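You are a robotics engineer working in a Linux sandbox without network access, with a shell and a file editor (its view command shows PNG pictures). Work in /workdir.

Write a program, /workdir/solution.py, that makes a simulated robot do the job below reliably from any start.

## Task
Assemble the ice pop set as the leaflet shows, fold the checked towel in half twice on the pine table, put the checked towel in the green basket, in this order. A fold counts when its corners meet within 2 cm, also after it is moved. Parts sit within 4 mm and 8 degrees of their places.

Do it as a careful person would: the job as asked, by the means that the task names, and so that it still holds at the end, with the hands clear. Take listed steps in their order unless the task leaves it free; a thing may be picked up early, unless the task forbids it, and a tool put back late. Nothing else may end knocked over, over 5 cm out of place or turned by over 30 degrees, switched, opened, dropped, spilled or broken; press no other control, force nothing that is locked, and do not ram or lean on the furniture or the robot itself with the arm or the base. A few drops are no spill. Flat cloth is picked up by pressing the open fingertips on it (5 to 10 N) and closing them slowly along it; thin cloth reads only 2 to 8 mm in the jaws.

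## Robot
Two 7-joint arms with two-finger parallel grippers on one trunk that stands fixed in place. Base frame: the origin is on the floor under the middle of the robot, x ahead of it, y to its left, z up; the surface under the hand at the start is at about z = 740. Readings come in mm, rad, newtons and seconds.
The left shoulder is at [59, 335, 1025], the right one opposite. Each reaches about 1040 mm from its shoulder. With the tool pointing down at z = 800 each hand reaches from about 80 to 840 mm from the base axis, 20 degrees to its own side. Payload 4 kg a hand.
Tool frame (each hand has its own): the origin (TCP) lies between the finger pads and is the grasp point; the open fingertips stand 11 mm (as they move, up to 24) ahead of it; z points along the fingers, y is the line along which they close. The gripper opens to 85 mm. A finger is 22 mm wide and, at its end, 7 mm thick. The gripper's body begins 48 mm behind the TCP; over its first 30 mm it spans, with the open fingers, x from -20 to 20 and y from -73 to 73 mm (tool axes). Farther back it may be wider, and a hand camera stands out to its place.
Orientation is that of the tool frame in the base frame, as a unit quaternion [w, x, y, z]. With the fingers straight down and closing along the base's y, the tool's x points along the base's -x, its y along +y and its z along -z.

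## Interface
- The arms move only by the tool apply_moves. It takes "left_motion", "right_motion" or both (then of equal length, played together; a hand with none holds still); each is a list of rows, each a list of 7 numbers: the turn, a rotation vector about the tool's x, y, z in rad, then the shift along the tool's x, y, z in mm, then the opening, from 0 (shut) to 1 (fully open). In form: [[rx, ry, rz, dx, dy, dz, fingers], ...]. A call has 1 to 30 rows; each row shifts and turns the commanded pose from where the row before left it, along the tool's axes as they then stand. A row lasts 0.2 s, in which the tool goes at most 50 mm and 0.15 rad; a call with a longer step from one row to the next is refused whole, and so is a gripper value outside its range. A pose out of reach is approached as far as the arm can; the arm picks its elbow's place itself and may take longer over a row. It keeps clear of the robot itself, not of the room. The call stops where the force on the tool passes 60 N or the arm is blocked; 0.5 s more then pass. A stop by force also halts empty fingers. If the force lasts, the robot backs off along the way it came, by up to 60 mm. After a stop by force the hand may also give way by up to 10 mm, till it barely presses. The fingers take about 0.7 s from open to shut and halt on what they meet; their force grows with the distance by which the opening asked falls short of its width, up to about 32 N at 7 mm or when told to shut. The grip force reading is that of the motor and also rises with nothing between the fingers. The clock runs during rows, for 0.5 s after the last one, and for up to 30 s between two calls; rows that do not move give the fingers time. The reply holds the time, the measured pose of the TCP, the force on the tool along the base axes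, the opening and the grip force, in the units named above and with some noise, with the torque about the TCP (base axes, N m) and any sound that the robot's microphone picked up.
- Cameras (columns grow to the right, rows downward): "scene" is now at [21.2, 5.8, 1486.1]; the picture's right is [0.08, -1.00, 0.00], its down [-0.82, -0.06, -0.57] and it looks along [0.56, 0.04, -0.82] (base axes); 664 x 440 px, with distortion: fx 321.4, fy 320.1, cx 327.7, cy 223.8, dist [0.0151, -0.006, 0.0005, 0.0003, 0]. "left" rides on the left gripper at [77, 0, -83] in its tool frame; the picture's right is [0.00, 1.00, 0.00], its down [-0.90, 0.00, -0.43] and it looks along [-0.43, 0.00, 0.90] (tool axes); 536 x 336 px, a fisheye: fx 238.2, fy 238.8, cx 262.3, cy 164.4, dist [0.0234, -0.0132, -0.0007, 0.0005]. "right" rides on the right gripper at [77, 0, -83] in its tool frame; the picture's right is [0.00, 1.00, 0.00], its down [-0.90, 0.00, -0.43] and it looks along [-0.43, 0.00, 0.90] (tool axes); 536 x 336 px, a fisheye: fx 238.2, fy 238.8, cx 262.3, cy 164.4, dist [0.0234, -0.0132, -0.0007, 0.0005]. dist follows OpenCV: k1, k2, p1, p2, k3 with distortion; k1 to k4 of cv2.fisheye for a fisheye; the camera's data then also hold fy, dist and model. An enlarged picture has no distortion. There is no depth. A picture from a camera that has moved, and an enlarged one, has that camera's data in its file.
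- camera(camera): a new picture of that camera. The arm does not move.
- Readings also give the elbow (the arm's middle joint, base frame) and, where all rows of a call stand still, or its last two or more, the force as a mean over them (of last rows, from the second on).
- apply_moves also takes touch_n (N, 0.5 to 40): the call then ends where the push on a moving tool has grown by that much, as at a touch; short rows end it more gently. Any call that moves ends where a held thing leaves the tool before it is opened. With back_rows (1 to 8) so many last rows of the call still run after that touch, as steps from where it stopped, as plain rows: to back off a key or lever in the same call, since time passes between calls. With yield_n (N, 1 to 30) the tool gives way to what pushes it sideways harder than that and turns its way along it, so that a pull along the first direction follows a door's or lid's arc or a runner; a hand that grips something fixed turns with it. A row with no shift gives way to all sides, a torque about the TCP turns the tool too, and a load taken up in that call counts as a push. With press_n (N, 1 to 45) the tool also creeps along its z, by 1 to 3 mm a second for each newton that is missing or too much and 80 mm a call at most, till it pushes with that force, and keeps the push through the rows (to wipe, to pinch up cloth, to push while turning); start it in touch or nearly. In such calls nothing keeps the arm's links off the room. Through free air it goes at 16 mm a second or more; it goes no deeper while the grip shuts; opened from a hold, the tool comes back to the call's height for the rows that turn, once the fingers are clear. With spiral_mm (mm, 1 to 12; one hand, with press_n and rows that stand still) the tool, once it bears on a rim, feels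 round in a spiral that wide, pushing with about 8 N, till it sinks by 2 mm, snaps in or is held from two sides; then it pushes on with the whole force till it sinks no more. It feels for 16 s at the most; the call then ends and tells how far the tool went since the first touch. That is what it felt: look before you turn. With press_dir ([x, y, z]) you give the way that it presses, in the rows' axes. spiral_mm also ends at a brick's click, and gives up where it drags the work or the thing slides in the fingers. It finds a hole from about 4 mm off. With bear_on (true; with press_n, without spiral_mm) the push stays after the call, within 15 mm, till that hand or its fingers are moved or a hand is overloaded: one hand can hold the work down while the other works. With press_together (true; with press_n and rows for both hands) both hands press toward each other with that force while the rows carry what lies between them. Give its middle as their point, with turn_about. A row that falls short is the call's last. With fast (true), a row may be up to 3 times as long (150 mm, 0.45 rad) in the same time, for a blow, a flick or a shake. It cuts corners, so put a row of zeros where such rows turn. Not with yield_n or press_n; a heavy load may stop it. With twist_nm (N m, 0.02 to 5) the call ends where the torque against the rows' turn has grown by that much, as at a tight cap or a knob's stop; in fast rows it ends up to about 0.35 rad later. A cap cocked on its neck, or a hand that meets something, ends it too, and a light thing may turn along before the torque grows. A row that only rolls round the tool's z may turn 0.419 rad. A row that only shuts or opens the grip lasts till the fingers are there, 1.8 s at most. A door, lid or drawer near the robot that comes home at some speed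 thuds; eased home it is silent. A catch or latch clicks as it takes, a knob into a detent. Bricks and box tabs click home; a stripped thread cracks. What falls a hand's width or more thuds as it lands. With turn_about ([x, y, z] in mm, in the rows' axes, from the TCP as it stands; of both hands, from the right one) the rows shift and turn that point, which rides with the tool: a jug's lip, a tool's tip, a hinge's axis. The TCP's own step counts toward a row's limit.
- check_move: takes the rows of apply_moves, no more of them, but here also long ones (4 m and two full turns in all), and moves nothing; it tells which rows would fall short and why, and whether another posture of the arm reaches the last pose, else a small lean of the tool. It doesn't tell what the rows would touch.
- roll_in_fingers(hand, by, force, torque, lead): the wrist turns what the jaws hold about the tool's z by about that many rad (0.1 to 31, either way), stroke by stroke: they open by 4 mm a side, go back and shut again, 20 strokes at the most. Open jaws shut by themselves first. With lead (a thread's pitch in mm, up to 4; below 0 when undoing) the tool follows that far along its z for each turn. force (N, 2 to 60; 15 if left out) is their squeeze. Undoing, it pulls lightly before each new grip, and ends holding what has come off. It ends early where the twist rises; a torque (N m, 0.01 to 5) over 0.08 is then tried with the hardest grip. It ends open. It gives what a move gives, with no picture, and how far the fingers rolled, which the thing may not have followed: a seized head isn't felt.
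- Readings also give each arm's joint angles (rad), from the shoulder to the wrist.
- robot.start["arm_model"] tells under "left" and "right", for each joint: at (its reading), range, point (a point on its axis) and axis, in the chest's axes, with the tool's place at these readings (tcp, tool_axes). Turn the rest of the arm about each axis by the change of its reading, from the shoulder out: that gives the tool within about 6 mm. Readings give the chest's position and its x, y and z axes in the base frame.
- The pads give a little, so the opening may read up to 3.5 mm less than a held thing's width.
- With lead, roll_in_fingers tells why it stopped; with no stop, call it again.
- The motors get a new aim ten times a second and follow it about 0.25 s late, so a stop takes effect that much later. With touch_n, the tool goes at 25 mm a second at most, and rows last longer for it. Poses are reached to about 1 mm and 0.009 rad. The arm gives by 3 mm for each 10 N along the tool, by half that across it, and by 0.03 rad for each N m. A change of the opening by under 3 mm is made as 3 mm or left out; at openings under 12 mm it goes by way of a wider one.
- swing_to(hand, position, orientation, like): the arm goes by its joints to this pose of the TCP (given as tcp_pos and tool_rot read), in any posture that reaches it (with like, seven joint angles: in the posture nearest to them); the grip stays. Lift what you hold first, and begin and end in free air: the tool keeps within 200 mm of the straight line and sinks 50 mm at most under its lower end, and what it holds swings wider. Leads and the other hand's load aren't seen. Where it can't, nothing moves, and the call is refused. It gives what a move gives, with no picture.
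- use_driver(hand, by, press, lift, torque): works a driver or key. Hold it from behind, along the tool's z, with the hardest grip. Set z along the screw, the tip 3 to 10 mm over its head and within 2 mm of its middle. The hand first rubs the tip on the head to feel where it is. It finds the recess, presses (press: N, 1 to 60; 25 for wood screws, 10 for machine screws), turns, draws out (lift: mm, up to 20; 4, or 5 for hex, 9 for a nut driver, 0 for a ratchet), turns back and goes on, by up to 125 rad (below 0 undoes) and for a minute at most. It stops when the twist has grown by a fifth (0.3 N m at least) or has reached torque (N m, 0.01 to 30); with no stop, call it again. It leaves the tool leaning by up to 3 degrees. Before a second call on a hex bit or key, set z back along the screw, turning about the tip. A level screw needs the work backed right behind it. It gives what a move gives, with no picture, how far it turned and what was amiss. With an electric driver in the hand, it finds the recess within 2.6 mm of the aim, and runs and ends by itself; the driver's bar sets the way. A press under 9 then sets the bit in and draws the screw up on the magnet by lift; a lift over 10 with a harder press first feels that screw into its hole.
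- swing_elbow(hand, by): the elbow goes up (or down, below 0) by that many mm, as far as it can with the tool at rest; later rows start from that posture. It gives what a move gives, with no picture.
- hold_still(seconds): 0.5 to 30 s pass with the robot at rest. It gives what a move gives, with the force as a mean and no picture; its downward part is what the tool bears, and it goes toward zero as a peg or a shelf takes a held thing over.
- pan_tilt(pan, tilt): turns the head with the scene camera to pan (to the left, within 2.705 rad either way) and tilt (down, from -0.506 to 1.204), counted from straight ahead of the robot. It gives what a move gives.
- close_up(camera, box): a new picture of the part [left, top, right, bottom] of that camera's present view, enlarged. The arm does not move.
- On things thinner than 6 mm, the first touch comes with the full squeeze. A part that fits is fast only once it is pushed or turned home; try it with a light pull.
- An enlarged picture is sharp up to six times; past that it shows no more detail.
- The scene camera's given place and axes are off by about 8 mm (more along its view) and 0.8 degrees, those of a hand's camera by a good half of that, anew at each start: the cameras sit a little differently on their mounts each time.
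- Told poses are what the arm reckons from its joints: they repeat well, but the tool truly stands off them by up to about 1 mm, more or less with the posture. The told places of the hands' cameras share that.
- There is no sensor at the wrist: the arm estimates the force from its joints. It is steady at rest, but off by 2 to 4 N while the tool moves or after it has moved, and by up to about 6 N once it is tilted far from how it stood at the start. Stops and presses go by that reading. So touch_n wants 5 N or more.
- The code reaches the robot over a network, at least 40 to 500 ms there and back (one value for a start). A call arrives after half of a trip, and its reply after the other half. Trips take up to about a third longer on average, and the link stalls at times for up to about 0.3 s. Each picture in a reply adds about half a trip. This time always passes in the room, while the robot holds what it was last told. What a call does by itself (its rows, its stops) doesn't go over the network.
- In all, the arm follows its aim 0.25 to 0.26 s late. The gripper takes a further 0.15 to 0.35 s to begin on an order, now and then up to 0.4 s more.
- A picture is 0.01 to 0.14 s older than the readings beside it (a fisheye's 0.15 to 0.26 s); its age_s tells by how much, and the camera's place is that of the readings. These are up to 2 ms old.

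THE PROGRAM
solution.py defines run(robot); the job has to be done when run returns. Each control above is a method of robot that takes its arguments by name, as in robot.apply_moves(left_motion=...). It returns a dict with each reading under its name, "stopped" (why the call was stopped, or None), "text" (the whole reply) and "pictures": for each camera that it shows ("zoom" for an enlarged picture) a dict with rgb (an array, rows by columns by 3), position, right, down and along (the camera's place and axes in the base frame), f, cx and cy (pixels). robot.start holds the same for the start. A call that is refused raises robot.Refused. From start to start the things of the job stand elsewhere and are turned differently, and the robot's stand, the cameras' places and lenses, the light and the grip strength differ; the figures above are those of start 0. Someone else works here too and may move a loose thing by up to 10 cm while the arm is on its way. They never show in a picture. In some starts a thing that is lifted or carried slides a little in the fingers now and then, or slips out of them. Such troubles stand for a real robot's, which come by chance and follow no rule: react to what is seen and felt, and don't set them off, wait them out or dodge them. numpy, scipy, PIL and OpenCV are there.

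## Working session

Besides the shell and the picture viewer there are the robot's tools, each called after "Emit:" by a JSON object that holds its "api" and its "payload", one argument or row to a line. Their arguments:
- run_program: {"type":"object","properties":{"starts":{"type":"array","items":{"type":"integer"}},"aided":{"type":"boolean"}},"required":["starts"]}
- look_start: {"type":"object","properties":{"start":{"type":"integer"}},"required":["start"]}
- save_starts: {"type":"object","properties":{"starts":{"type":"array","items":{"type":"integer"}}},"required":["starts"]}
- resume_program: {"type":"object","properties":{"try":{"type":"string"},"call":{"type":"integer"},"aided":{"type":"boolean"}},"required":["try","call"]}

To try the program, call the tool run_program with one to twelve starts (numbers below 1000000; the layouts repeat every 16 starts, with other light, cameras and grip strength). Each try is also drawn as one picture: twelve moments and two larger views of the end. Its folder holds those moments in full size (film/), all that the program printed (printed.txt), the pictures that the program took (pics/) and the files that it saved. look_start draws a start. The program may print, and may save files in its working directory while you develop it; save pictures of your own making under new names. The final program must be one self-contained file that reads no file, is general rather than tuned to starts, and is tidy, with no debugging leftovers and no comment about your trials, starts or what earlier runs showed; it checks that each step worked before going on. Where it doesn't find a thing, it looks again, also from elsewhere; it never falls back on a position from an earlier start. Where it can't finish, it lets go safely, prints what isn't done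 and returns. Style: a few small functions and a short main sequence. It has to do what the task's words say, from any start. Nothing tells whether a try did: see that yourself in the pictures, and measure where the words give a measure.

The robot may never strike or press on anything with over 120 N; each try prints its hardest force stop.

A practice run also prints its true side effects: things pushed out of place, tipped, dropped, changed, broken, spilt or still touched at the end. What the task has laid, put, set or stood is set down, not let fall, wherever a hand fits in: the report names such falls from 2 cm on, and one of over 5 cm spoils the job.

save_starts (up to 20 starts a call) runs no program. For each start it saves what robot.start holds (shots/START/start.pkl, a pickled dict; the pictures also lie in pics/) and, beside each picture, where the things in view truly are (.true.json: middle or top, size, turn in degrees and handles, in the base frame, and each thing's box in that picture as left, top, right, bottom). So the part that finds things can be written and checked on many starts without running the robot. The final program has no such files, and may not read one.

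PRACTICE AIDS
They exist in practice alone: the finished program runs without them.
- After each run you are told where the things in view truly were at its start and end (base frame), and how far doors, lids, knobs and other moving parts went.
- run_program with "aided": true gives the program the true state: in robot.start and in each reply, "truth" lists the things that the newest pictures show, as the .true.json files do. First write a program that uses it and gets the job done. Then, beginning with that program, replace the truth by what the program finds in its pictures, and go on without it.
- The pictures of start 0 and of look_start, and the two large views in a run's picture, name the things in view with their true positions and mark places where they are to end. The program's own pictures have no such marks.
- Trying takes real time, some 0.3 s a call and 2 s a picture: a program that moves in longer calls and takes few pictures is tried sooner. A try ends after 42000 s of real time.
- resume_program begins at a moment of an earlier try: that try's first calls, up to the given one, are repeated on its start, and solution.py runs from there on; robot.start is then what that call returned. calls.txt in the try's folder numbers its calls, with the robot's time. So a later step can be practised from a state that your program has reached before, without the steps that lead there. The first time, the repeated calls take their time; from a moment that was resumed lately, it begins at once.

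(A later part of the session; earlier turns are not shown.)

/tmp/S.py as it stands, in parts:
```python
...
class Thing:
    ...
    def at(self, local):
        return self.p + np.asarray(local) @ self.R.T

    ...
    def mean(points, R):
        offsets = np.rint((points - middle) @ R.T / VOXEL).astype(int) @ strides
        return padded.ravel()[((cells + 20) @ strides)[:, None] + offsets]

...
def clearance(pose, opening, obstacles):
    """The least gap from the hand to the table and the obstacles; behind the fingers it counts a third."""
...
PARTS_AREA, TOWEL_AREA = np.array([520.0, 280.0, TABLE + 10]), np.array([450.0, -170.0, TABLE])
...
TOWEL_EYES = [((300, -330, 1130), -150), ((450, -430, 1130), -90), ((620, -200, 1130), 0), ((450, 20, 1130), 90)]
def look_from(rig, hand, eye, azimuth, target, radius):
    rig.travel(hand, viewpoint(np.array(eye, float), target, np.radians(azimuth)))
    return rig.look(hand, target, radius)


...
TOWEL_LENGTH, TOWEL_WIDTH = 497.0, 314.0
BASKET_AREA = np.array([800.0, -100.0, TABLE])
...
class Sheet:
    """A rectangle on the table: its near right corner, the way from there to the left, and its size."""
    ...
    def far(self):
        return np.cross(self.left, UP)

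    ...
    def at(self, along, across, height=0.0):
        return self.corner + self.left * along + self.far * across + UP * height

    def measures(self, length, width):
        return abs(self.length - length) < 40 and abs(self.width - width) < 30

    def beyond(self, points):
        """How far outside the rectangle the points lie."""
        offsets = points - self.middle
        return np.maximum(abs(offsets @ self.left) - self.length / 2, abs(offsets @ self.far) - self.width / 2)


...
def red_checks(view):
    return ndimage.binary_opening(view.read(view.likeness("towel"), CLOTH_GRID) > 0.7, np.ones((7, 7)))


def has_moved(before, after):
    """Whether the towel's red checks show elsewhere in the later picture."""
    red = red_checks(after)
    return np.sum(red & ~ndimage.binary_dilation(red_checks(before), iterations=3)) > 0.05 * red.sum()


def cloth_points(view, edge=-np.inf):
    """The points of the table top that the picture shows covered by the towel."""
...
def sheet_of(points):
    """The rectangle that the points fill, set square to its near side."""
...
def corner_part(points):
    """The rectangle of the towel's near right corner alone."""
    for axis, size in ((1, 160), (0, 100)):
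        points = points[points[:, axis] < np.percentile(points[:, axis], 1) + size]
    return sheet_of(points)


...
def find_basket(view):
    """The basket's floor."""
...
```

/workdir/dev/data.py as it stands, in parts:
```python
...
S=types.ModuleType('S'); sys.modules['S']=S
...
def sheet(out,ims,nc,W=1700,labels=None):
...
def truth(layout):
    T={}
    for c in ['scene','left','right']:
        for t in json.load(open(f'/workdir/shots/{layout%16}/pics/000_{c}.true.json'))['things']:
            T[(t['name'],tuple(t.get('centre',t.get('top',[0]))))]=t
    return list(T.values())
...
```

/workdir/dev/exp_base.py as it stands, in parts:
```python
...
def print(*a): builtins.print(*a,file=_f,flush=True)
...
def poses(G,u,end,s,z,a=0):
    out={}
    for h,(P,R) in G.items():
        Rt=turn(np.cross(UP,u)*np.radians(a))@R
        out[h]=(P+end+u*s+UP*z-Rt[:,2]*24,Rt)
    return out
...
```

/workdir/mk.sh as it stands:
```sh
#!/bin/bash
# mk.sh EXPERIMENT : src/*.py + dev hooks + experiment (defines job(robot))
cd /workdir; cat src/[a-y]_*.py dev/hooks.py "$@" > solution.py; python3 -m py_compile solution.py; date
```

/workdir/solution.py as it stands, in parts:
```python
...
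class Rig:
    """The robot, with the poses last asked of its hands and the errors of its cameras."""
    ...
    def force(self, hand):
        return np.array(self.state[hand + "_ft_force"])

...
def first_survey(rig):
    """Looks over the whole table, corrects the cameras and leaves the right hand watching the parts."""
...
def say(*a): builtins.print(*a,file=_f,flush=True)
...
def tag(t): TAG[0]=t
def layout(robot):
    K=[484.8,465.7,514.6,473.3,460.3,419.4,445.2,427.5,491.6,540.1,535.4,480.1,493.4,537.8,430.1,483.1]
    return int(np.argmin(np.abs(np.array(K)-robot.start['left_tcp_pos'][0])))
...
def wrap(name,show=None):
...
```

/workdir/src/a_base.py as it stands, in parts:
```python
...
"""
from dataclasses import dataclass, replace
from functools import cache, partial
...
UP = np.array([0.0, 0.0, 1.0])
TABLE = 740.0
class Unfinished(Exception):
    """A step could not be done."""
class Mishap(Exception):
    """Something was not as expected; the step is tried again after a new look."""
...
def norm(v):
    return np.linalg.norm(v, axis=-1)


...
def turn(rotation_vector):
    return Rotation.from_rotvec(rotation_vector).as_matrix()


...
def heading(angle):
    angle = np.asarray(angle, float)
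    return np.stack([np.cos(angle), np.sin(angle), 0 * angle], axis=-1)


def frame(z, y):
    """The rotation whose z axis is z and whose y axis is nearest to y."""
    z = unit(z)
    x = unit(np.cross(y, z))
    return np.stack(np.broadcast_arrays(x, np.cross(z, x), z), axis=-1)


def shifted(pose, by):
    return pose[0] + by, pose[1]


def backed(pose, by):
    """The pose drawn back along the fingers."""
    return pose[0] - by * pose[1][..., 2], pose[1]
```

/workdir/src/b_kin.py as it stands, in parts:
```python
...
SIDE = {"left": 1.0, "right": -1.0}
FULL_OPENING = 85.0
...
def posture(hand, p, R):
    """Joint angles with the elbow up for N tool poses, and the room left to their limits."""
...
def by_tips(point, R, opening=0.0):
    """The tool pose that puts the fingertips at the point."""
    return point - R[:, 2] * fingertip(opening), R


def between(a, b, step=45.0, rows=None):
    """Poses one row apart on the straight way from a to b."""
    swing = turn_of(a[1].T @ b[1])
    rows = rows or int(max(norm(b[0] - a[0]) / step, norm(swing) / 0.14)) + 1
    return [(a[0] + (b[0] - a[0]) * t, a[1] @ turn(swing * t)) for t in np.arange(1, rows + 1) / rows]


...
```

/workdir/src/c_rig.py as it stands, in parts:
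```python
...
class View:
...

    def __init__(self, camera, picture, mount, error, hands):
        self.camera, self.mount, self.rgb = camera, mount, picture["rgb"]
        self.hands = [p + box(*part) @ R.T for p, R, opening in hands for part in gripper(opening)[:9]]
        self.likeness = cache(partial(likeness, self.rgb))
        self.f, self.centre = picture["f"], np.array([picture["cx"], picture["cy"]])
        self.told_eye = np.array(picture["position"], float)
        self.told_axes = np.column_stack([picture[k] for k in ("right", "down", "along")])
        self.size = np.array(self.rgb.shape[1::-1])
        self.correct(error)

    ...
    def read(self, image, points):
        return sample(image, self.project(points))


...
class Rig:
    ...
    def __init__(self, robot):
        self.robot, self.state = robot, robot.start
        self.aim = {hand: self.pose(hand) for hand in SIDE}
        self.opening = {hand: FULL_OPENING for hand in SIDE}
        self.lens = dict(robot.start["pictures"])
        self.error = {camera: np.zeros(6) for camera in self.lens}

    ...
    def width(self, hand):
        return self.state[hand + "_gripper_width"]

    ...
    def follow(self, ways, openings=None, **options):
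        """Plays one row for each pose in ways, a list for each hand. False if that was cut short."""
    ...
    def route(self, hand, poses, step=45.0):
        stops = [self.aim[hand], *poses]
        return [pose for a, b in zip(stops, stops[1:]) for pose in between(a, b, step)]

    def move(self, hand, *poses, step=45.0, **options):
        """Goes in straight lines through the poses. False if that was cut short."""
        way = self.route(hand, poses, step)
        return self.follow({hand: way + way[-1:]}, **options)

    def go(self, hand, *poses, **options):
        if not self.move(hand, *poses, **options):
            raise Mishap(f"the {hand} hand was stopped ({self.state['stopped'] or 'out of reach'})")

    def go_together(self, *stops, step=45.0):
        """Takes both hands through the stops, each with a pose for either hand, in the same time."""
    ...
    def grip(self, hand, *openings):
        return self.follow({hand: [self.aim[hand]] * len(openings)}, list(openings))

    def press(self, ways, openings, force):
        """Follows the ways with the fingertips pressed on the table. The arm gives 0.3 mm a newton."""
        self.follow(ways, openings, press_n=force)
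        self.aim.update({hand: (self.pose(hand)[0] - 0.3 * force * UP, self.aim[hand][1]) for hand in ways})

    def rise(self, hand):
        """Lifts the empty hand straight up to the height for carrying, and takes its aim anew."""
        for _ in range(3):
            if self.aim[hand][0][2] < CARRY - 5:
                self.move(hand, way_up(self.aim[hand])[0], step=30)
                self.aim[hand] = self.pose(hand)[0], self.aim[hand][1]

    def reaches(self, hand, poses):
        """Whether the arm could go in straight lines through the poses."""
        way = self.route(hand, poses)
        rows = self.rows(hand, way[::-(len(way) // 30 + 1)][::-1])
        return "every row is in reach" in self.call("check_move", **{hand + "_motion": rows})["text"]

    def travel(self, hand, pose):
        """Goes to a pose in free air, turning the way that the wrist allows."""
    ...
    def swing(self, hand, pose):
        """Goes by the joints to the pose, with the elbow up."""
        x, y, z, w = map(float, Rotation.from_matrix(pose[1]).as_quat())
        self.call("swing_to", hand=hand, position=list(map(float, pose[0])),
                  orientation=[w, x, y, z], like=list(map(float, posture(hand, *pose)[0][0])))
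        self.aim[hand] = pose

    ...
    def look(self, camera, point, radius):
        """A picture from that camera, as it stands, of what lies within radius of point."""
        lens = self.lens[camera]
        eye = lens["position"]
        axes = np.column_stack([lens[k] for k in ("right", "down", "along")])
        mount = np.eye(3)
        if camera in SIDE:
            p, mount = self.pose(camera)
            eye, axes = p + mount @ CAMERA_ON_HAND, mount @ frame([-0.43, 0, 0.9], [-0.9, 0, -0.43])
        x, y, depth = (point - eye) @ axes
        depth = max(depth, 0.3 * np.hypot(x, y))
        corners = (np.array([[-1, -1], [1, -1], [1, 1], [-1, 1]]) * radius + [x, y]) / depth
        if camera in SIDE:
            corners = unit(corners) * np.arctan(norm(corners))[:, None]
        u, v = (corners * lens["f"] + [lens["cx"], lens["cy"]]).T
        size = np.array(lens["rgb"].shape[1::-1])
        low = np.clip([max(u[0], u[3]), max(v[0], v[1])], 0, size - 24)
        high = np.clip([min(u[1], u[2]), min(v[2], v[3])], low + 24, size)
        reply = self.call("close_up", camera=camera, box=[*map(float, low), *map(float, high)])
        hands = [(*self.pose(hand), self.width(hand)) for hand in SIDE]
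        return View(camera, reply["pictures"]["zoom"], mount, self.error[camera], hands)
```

View /workdir/pics/m.png

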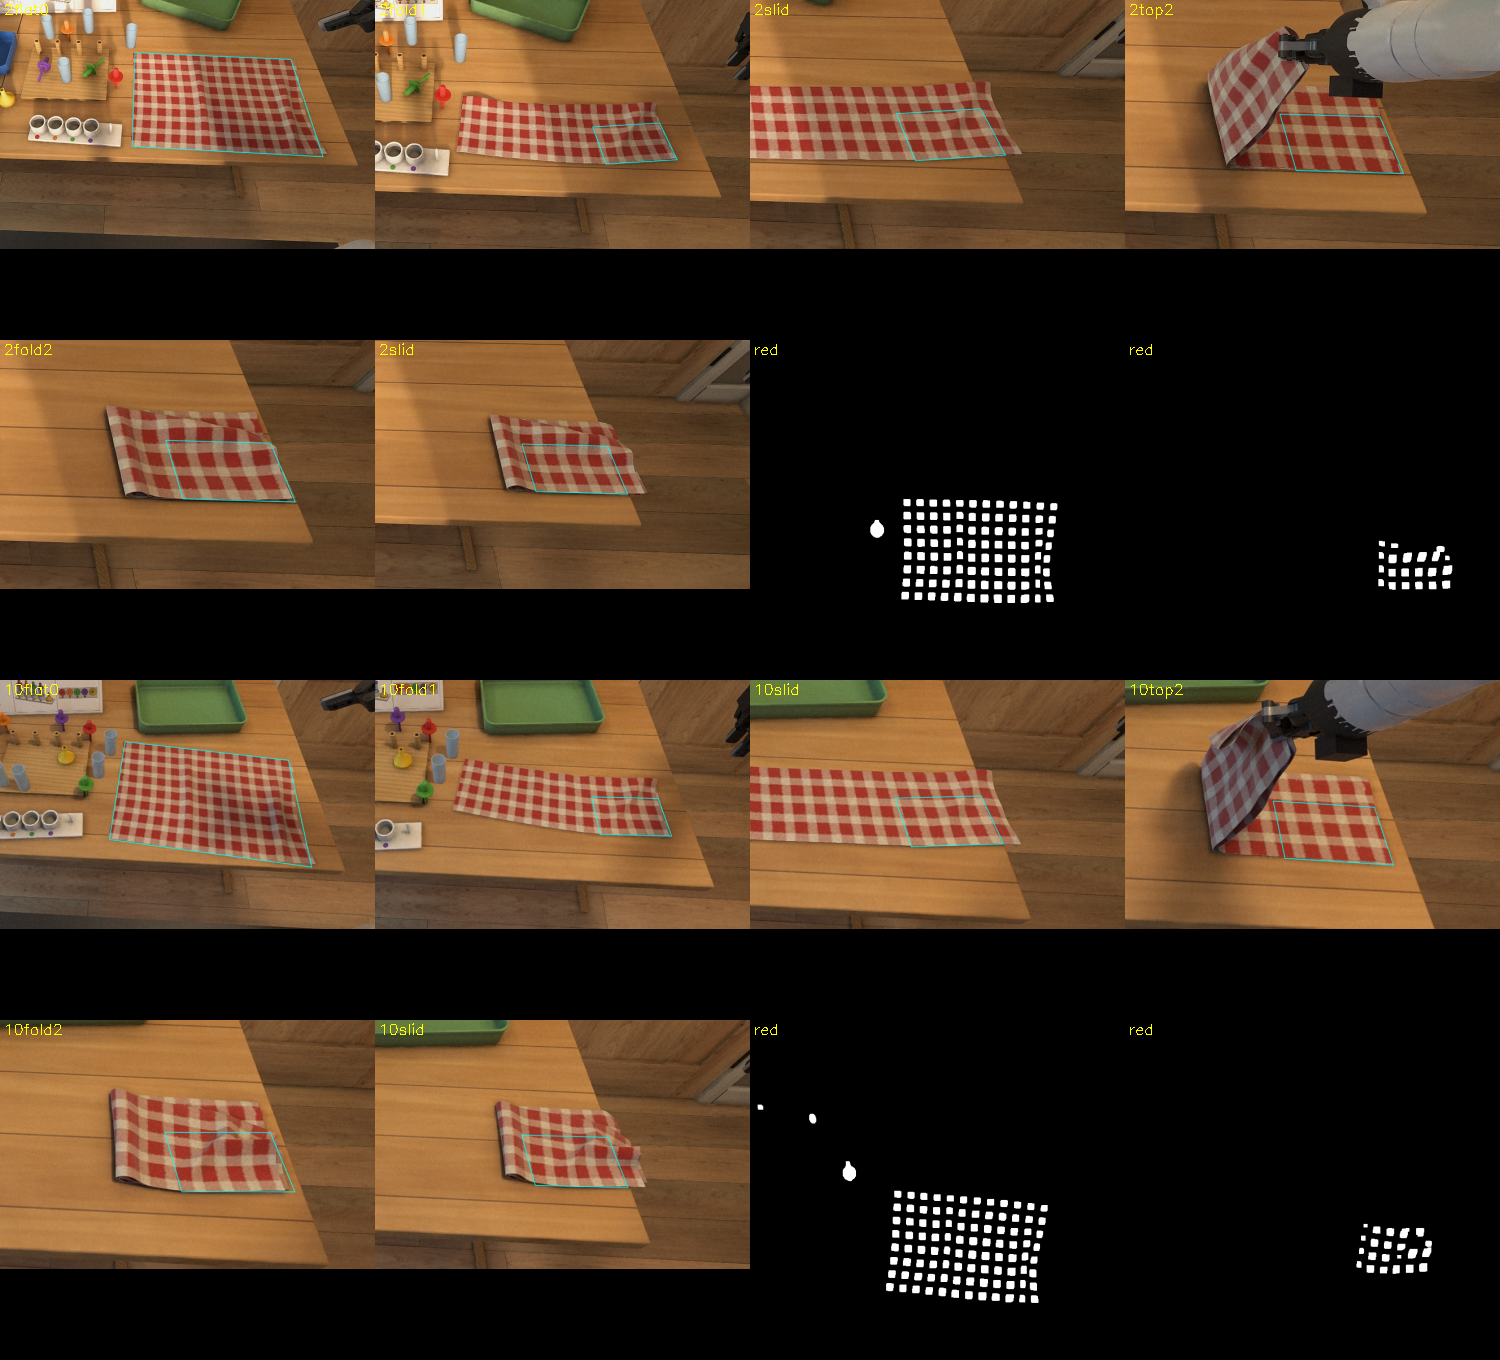

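```bash
cd /workdir && cat > src/j_fold.py <<'E'


# ---------------------------------------------------------------- folding the towel

PARKED = {"left": (380.0, 560.0, 1080.0), "right": (430.0, -520.0, 1000.0)}
PINCH_INSET, TAUT = 17.0, 462.0
OVERHANG, GRIP_LINE = 27.0, 60.0

# Ways of the hand that holds the towel's end: how far to the left, how high, and its pitch in degrees.
LIFTING = [(5, 35, 15), (40, 200, 50)]
TURNING_OVER = [(20, 410, 65), (-30, 485, 65), (-20, 380, 70), (200, 300, 90), (430, 150, 105),
                (350, 200, 95), (265, 210, 85)]
FOLDING_BACK = [(220, 213, 85), (136, 176, 80), (79, 106, 80), (37, 53, 70), (11, 26, 55), (0, 18, 45)]
LAYING_IN = [(332, 300, 50), (332, 242, 50), (247, 215, 50), (102, 80, 55), (72, 22, 60)]
SPARE, SHIFT = 5.0, -2.0


def park(rig):
    """Takes both hands out of the head's picture."""
    for hand, place in PARKED.items():
        rig.rise(hand)
        if norm(rig.aim[hand][0] - place) > 5:
            rig.travel(hand, (np.array(place), frame(-UP, [SIDE[hand], 0, 0])))


def search(rig, find, point, radius):
    """What find makes of that area as the head sees it, or else as the right hand does from other places."""
    for eye in [None, None, *TOWEL_EYES]:
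        view = look_from(rig, "right", *eye, point, radius) if eye else rig.look("scene", point, radius)
        with suppress(Mishap):
            return find(view)
    raise Unfinished("the towel, the basket or the table's edge was not found")


def see_towel(rig, edge):
    """A close picture of the towel from the head, and the points that it covers."""
    park(rig)
    rough = search(rig, lambda view: sheet_of(cloth_points(view, edge)), TOWEL_AREA + [100, 0, 0], 480)
    park(rig)
    view = rig.look("scene", rough.middle, rough.length / 2 + 80)
    return view, cloth_points(view, edge)


def check_unmoved(rig, view):
    if has_moved(view, rig.look("scene", *view.subject)):
        raise Mishap("the towel has been moved")


def fold_lengthwise(rig, view, points, edge):
    """Pinches both ends of the middle line, lifts it so that the halves hang, and draws them out flat."""
    towel = sheet_of(points)
    middle_line = points[abs((points - towel.middle) @ towel.far) < 12]
    ends = np.percentile((middle_line - towel.corner) @ towel.left, [0.2, 99.8]) + [PINCH_INSET, -PINCH_INSET]
    spots = {hand: (towel.at(along, towel.width / 2), frame(-UP, towel.far * SIDE[hand]))
             for hand, along in zip(("right", "left"), ends)}
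    for hand, spot in spots.items():
        rig.opening[hand] = 56.0
        rig.travel(hand, shifted(spot, 210 * UP))
    rig.go_together({hand: by_tips(p + 12 * UP, R, 56) for hand, (p, R) in spots.items()})
    check_unmoved(rig, view)
    for openings in ([56] * 6, [42, 28, 14, 0, 0, 0]):
        rig.press({hand: [rig.aim[hand]] * len(openings) for hand in SIDE}, openings, 7)
    if min(map(rig.width, SIDE)) < 0.8:
        raise Mishap("the pinch missed the towel")

    x, y, _ = towel.middle
    crease = np.array([x + np.clip(560 - x, 40, 135), min(y, edge + 290), TABLE])

    def holding(back, height, lean=0.0):
        return {hand: by_tips(crease + [-back, side * TAUT / 2, height], turn([0, lean, 0]) @ frame(-UP, [side, 0, 0]))
                for hand, side in SIDE.items()}

    lifted = {hand: by_tips(towel.middle + towel.left * SIDE[hand] * (TAUT / 2 - 4) + 165 * UP, R)
              for hand, (_, R) in spots.items()}
    rig.go_together(lifted, holding(280, 171), holding(270, 161), holding(190, 126), holding(35, 26, 0.26),
                    holding(0, 13, 0.26), step=28)
    rig.follow({hand: [rig.aim[hand]] * 2 for hand in SIDE}, [30, 30])
    rig.go_together(*[{hand: shifted(backed(rig.aim[hand], 50), rise * UP) for hand in SIDE} for rise in (0, 130)],
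                    step=30)


def drag(rig, view, towel, y):
    """Presses on the folded towel near its right end and slides that end to y, square to the table's edge."""
    spot, R = towel.at(OVERHANG + 38, TOWEL_WIDTH / 4), frame(-UP, -towel.far)
    rig.opening["right"] = 75.0
    rig.travel("right", (spot + 110 * UP, R))
    rig.go("right", by_tips(spot + 16 * UP, R, 75))
    check_unmoved(rig, view)
    rig.press({"right": [rig.aim["right"]] * 7}, [75] * 7, 9)
    goal = np.array([min(spot[0], 480), y + OVERHANG + 38, rig.aim["right"][0][2]])
    way = rig.route("right", [(goal, frame(-UP, [-1, 0, 0]))], 20)
    rig.press({"right": way + way[-1:]}, None, 9)


def bring_over_edge(rig, view, points, edge):
    """Slides the towel until its right end stands out over the table's edge. Returns that end and its picture."""
    if points[:, 1].min() < edge + 8:
        drag(rig, view, corner_part(points), edge + 70)
        raise Mishap("the towel hung over the edge")
    drag(rig, view, corner_part(points), edge - OVERHANG)
    view, points = see_towel(rig, edge)
    end = corner_part(points)
    if points[:, 1].min() > edge + 8:
        raise Mishap("the towel did not slide to the edge")
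    return view, replace(end, corner=end.at((edge - OVERHANG - end.at(0, GRIP_LINE)[1]) / end.left[1], 0))


def flat_pose(sheet, across, slant, along, height, pitch):
    """The pose that holds cloth by its faces there: the fingers point left, outward by slant and down by pitch."""
    level = frame(turn(-UP * np.radians(slant)) @ sheet.left, -UP)
    return by_tips(sheet.at(along, across, height), turn(-sheet.far * np.radians(pitch)) @ level)


def bite(end, slant):
    """How far the fingertips can get over the towel's end and stay off the table's edge."""
    return OVERHANG - 2 - 11 * abs(np.sin(np.radians(slant) - np.arctan2(end.far[1], end.far[0])))


def in_reach(poses, room=0.04):
    return all(posture("right", *pose)[1][0] > room for pose in poses)


def take_end(rig, view, end, slant, thickness):
    """Grips all layers of the overhanging end by their faces, and begins to lift."""
    pose, depth = partial(flat_pose, end, GRIP_LINE, slant), bite(end, slant)
    rig.opening["right"] = FULL_OPENING
    rig.travel("right", pose(depth - 55, 170, 40))
    rig.go("right", pose(depth - 45, 60, 0), pose(depth - 45, thickness - 12, 0), step=35)
    check_unmoved(rig, view)
    rig.go("right", pose(depth, thickness - 12, 0), step=35)
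    openings = [60, 35, 14, 0, 0]
    rig.follow({"right": [pose(depth, thickness - 12 * w / FULL_OPENING, 0) for w in openings]}, openings)
    if not 0.55 * thickness < rig.width("right") < thickness + 4:
        rig.grip("right", 60, 60)
        rig.go("right", pose(depth - 45, thickness - 12, 0), pose(depth - 45, 60, 0), step=20)
        raise Mishap("the towel's end is not flat in the fingers")
    rig.go("right", *[pose(depth + along, height, pitch) for along, height, pitch in LIFTING], step=30)


def fold_crosswise(rig, view, points, edge):
    """Turns the strip over end for end, then folds the held end back onto the other."""
    view, end = bring_over_edge(rig, view, points, edge)
    stops = [(-45, 0, 0), (0, 0, 0), *LIFTING, *TURNING_OVER, (45, 15, 45)]
    slant = next((s for s in range(0, 60, 5) if in_reach(
        flat_pose(end, GRIP_LINE, s, bite(end, s) + along, *rest) for along, *rest in stops)), 30)
    depth = bite(end, slant)
    take_end(rig, view, end, slant, 3)
    rig.go("right", *[flat_pose(end, GRIP_LINE, slant, depth + along, *rest) for along, *rest in TURNING_OVER], step=30)
    under = corner_part(cloth_points(rig.look("scene", end.at(160, 80), 200), edge))
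    pose = partial(flat_pose, under, GRIP_LINE + SHIFT, slant)
    rig.go("right", *[pose(depth - SPARE + along, *rest) for along, *rest in FOLDING_BACK], step=25)
    rig.grip("right", 16, 16)
    rig.go("right", pose(depth - SPARE - 25, 22, 45), pose(depth - SPARE - 40, 68, 45), step=12)


# ---------------------------------------------------------------- laying the towel in the basket

def laying_way(basket, slant):
    """How far the hand must depart from that slant and the best pitch to lay the towel in, and the poses."""
    sides = np.linspace(0, 1, 60)[:, None]
    corners = [basket.at(a * basket.length, b * basket.width) for a, b in ((0, 0), (1, 0), (1, 1), (0, 1), (0, 0))]
    walls = np.concatenate([a + (b - a) * sides + UP * height
                            for a, b in zip(corners, corners[1:]) for height in (20, 35, 50)])
    across, total, way = (basket.width - TOWEL_WIDTH / 2) / 2 + GRIP_LINE + 2, 0.0, []
    for along, height, pitch in LAYING_IN:
        choices = sorted((abs(s - slant) + 0.4 * abs(p - pitch), s, p)
                         for s in range(-20, 65, 5) for p in range(40, 105, 5))
        for cost, s, p in choices:
            pose = flat_pose(basket, across, s, along, height, p)
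            if in_reach([pose], 0.15) and clearance(pose, 28, walls) > 1.7:
                total += cost * (3 if height < 100 else 0.3)
                way.append(pose)
                break
        else:
            raise Unfinished("the basket is out of reach")
    return total, way


def lay_in_basket(rig, view, points, edge):
    """Carries the towel hanging from its loose ends and lays it on the basket's floor, fold first."""
    view, end = bring_over_edge(rig, view, points, edge)
    basket = search(rig, find_basket, BASKET_AREA, 330)
    slants = [s for s in range(0, 60, 5)
              if in_reach(flat_pose(end, GRIP_LINE, s, along, 0, 0) for along in (-25, 20))] or [30]
    slant = min(slants, key=lambda s: laying_way(basket, s)[0] + 0.5 * s)
    take_end(rig, view, end, slant, 5)
    rig.go("right", flat_pose(end, GRIP_LINE + 70, slant, 60, 300, 45), step=30)
    for _ in range(3):
        way = laying_way(basket, slant)[1]
        rig.go("right", way[0], step=30)
        expected = basket
        with suppress(Mishap):
            basket = find_basket(rig.look("scene", BASKET_AREA, 330))
        if norm(basket.corner - expected.corner) < 12:
            break
    if not rig.reaches("right", way[1:]):
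        rig.swing("right", way[0])
    rig.go("right", *way[1:], step=20)
    rig.grip("right", 28, 28)
    clear = shifted(way[-1], 45 * UP - 25 * expected.left)
    rig.move("right", shifted(way[-1], 15 * UP - 12 * expected.left), clear, step=10)
    rig.move("right", backed(clear, 120))


def is_in_basket(rig, points):
    basket = search(rig, find_basket, BASKET_AREA, 330)
    return np.percentile(basket.beyond(points), 99) < 15


def let_go(rig):
    """Lowers what the hands still hold of the towel, opens them and takes them up."""
    holding = [hand for hand in SIDE if rig.opening[hand] < 1]
    if holding:
        drop = min(rig.aim[hand][0][2] for hand in holding) - TABLE - 40
        steps = np.linspace(0, max(drop, 0), 13)[1:]
        rig.follow({hand: [shifted(rig.aim[hand], -UP * step) for step in steps] for hand in holding}, touch_n=10)
    for hand in holding:
        rig.grip(hand, 40, 40)
    for hand in SIDE:
        rig.rise(hand)


def handle_towel(rig, edge, action, size, is_done):
    """Does the action on the towel, which must be of that size, until a new look shows it done."""
    for _ in range(6):
        try:
            view, points = see_towel(rig, edge)
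            if is_done(points):
                return
            if not sheet_of(points).measures(*size):
                raise Unfinished("the towel does not lie flat and even")
            action(rig, view, points, edge)
        except Mishap as mishap:
            print("Looking again:", mishap)
            let_go(rig)
    raise Unfinished("the towel could not be taken up")


FLAT, STRIP, QUARTER = [(TOWEL_LENGTH / a - 12, TOWEL_WIDTH / b) for a, b in ((1, 1), (1, 2), (2, 2))]


def fold_twice(rig):
    park(rig)
    rig.edge = search(rig, find_edge, TOWEL_AREA - [0, 200, 0], 400)
    handle_towel(rig, rig.edge, fold_lengthwise, FLAT, lambda points: sheet_of(points).measures(*STRIP))
    handle_towel(rig, rig.edge, fold_crosswise, STRIP, lambda points: sheet_of(points).measures(*QUARTER))


def stow(rig):
    handle_towel(rig, rig.edge, lay_in_basket, QUARTER, partial(is_in_basket, rig))
E
python3 - <<'E'
p='/workdir/src/a_base.py'; s=open(p).read()
s=s.replace("from dataclasses import","from contextlib import suppress\nfrom dataclasses import")
open(p,'w').write(s)
p='/workdir/src/c_rig.py'; s=open(p).read()
s=s.replace('''    def __init__(self, camera, picture, mount, error, hands):
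        self.camera, self.mount, self.rgb = camera, mount, picture["rgb"]''','''    def __init__(self, camera, picture, mount, error, hands, subject=None):
        self.camera, self.mount, self.rgb, self.subject = camera, mount, picture["rgb"], subject''')
s=s.replace('''mount, self.error[camera], hands)''','''mount, self.error[camera], hands, (point, radius))''')
open(p,'w').write(s)
E
cat > dev/t_lay.py <<'E'
import sys,time; sys.path.insert(0,'dev')
from data import *
for s in range(16):
    T={t['name']:t for t in truth(s)}; B=T['towel basket']; edge=T['pine table']['top'][1]-933
    a=np.radians(B['yaw']); left=S.heading(a)*np.sign(np.sin(a)); b=np.array([*B['top'][:2],740.])
    basket=S.Sheet(b-157*left-107*np.cross(left,S.UP),left,314,214)
    x=np.array(T['checked towel']['corners'])[:,0].mean(); x=min(x+np.clip(560-x,40,135)-78,480)
    end=S.Sheet(np.array([x-78,edge-27,740.]),np.array([0,1.,0]),250,157)
    t0=time.time()
    slants=[k for k in range(0,60,5) if S.in_reach(S.flat_pose(end,S.GRIP_LINE,k,al,0,0) for al in (-25,20))]
    slant=min(slants,key=lambda k:S.laying_way(basket,k)[0]+.5*k); c,way=S.laying_way(basket,slant)
    def sp(P):
        z=P[1][:,2]; return int(round(np.degrees(np.arcsin(z@basket.far)))),int(round(np.degrees(np.arctan2(-z[2],z@left))))
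    path=[S.flat_pose(end,S.GRIP_LINE,slant,60,200,50),S.flat_pose(end,S.GRIP_LINE+70,slant,60,300,45),*way]
    fine=[p for a,b in zip(path,path[1:]) for p in S.between(a,b,20)]
    q,room=S.posture('right',np.array([p for p,R in fine]),np.array([R for p,R in fine]))
    stops = [(-45, 0, 0), (0, 0, 0), *S.LIFTING, *S.TURNING_OVER, (45, 15, 45)]
    s2=next((k for k in range(0, 60, 5) if S.in_reach(S.flat_pose(end, S.GRIP_LINE, k, S.bite(end, k) + along, *rest) for along, *rest in stops)), None)
    print(s,'fold slant',s2,'| ok',slants[0],slants[-1],'slant',slant,round(c),[sp(P) for P in way],'room',room.min().round(2),'q2',q[:,1].min().round(2),f'{time.time()-t0:.1f}s')
E
python3 dev/t_lay.py
```

```text
0 fold slant 10 | ok 0 55 slant 15 12 [(30, 40), (25, 40), (20, 45), (15, 55), (15, 60)] room 0.16 q2 0.39 0.2s
1 fold slant 15 | ok 15 55 slant 15 0 [(15, 50), (15, 50), (15, 50), (15, 55), (15, 60)] room 0.25 q2 0.51 0.1s
2 fold slant 35 | ok 30 55 slant 30 25 [(40, 40), (35, 40), (30, 50), (30, 55), (30, 75)] room 0.19 q2 0.5 0.1s
3 fold slant 25 | ok 25 55 slant 25 12 [(25, 50), (25, 50), (25, 50), (25, 55), (25, 70)] room 0.26 q2 0.34 0.1s
4 fold slant 25 | ok 25 55 slant 30 18 [(30, 50), (30, 50), (30, 50), (30, 55), (30, 75)] room 0.34 q2 0.46 0.1s
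5 fold slant 15 | ok 15 55 slant 15 0 [(15, 50), (15, 50), (15, 50), (15, 55), (15, 60)] room 0.48 q2 0.48 0.1s
6 fold slant 10 | ok 10 55 slant 10 0 [(10, 50), (10, 50), (10, 50), (10, 55), (10, 60)] room 0.36 q2 0.49 0.1s
7 fold slant 10 | ok 10 55 slant 10 4 [(15, 40), (10, 40), (10, 50), (10, 55), (10, 60)] room 0.18 q2 0.49 0.1s
8 fold slant 10 | ok 0 55 slant 15 1 [(15, 40), (15, 50), (15, 50), (15, 55), (15, 60)] room 0.21 q2 0.4 0.1s
9 fold slant 15 | ok 15 55 slant 15 0 [(15, 50), (15, 50), (15, 50), (15, 55), (15, 60)] room 0.48 q2 0.51 0.1s
10 fold slant 25 | ok 25 55 slant 25 12 [(25, 50), (25, 50), (25, 50), (25, 55), (25, 70)] room 0.51 q2 0.46 0.1s
11 fold slant 10 | ok 5 55 slant 5 0 [(5, 50), (5, 50), (5, 50), (5, 55), (5, 60)] room 0.41 q2 0.47 0.1s
12 fold slant 10 | ok 10 55 slant 15 7 [(25, 40), (20, 40), (15, 50), (15, 55), (15, 60)] room 0.33 q2 0.45 0.1s
13 fold slant 15 | ok 15 55 slant 15 0 [(15, 50), (15, 50), (15, 50), (15, 55), (15, 60)] room 0.15 q2 0.51 0.1s
14 fold slant 10 | ok 10 55 slant 10 1 [(10, 45), (10, 50), (10, 50), (10, 55), (10, 60)] room 0.29 q2 0.49 0.1s
15 fold slant 25 | ok 25 55 slant 45 36 [(45, 50), (45, 50), (45, 50), (45, 55), (45, 90)] room 0.19 q2 0.38 0.1s
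```

```bash
cd /workdir
cat > dev/c3.py <<'E'

# ================= cloth logging
def T(name): return [t for t in TRUTH[0] or [] if t['name']==name]
def gaps(name):
    for t in T('checked towel'):
        C=np.array(t['own_corners']); d=lambda i,j:int(norm(C[i]-C[j]))
        return f"{name} GAPS {[d(*p) for p in[(0,3),(1,2),(0,1),(3,2),(0,2),(1,3)]]} open {t.get('lies_open')} top {int(t['top_z'])}"
    return name
def snap(rig,name,point,r=260,cam='scene'):
    old=TAG[0]; tag(name); rig.look(cam,np.array(point,float),r); tag(old)
def shs(s): return f"{s.length:.0f}x{s.width:.0f} at {s.corner[0]:.0f},{s.corner[1]:.0f} yaw {np.degrees(np.arctan2(s.far[1],s.far[0])):.1f}"
wrap('see_towel',lambda r,*a:gaps(shs(sheet_of(r[1]))))
wrap('check_unmoved'); wrap('fold_lengthwise'); wrap('fold_crosswise'); wrap('lay_in_basket'); wrap('drag'); wrap('let_go',lambda r,*a:'')
wrap('bring_over_edge',lambda r,*a:shs(r[1])); wrap('find_edge',lambda r,*a:f'{r:.0f}'); wrap('find_basket',lambda r,*a:shs(r))
wrap('take_end',lambda r,rig,v,e,s,t:f"slant {s} w {rig.width('right')}")
_moved=has_moved
def has_moved(a,b):
    red=red_checks(b); say('  moved',round(np.sum(red&~ndimage.binary_dilation(red_checks(a),iterations=3))/max(red.sum(),1),3),red.sum()); return _moved(a,b)
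_press=Rig.press
def _p(self,ways,openings,force):
    _press(self,ways,openings,force); say('  press',[(self.width(h),self.force(h).tolist(),round(self.pose(h)[0][2],1)) for h in ways])
Rig.press=_p
_grip=Rig.grip
def _g(self,hand,*o):
    if hand=='right' and SNAPS: snap(self,'release',self.aim[hand][0],150)
    return _grip(self,hand,*o)
Rig.grip=_g
_go=Rig.go
def _go2(self,hand,*poses,**k):
    if SNAPS and TAG[0]=='take_end' and self.opening[hand]==0: snap(self,'flat',self.aim[hand][0],70,'right')
    return _go(self,hand,*poses,**k)
Rig.go=_go2
SNAPS=True
E
cat > dev/v1.py <<'E'
def job(robot):
    global TAUT,GRIP_LINE,FOLDING_BACK
    rig=Rig(robot); L=layout(robot)
    k=[0,1,2,4,5,8,10,11,12,13,14,15].index(L)
    TAUT=[462,452][k//2%2]; GRIP_LINE=[60,70][k%2]
    if k%3==2: FOLDING_BACK=[(220,213,85),(110,176,60),(37,99,45),(0,20,45)]
    say('TAUT',TAUT,'GRIP',GRIP_LINE,'ramp' if k%3==2 else 'J')
    first_survey(rig)
    fold_twice(rig); stow(rig)
E
./mk.sh dev/c3.py dev/v1.py && python3 -m pyflakes solution.py 2>/dev/null | head
```

```text
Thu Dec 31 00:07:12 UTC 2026
```

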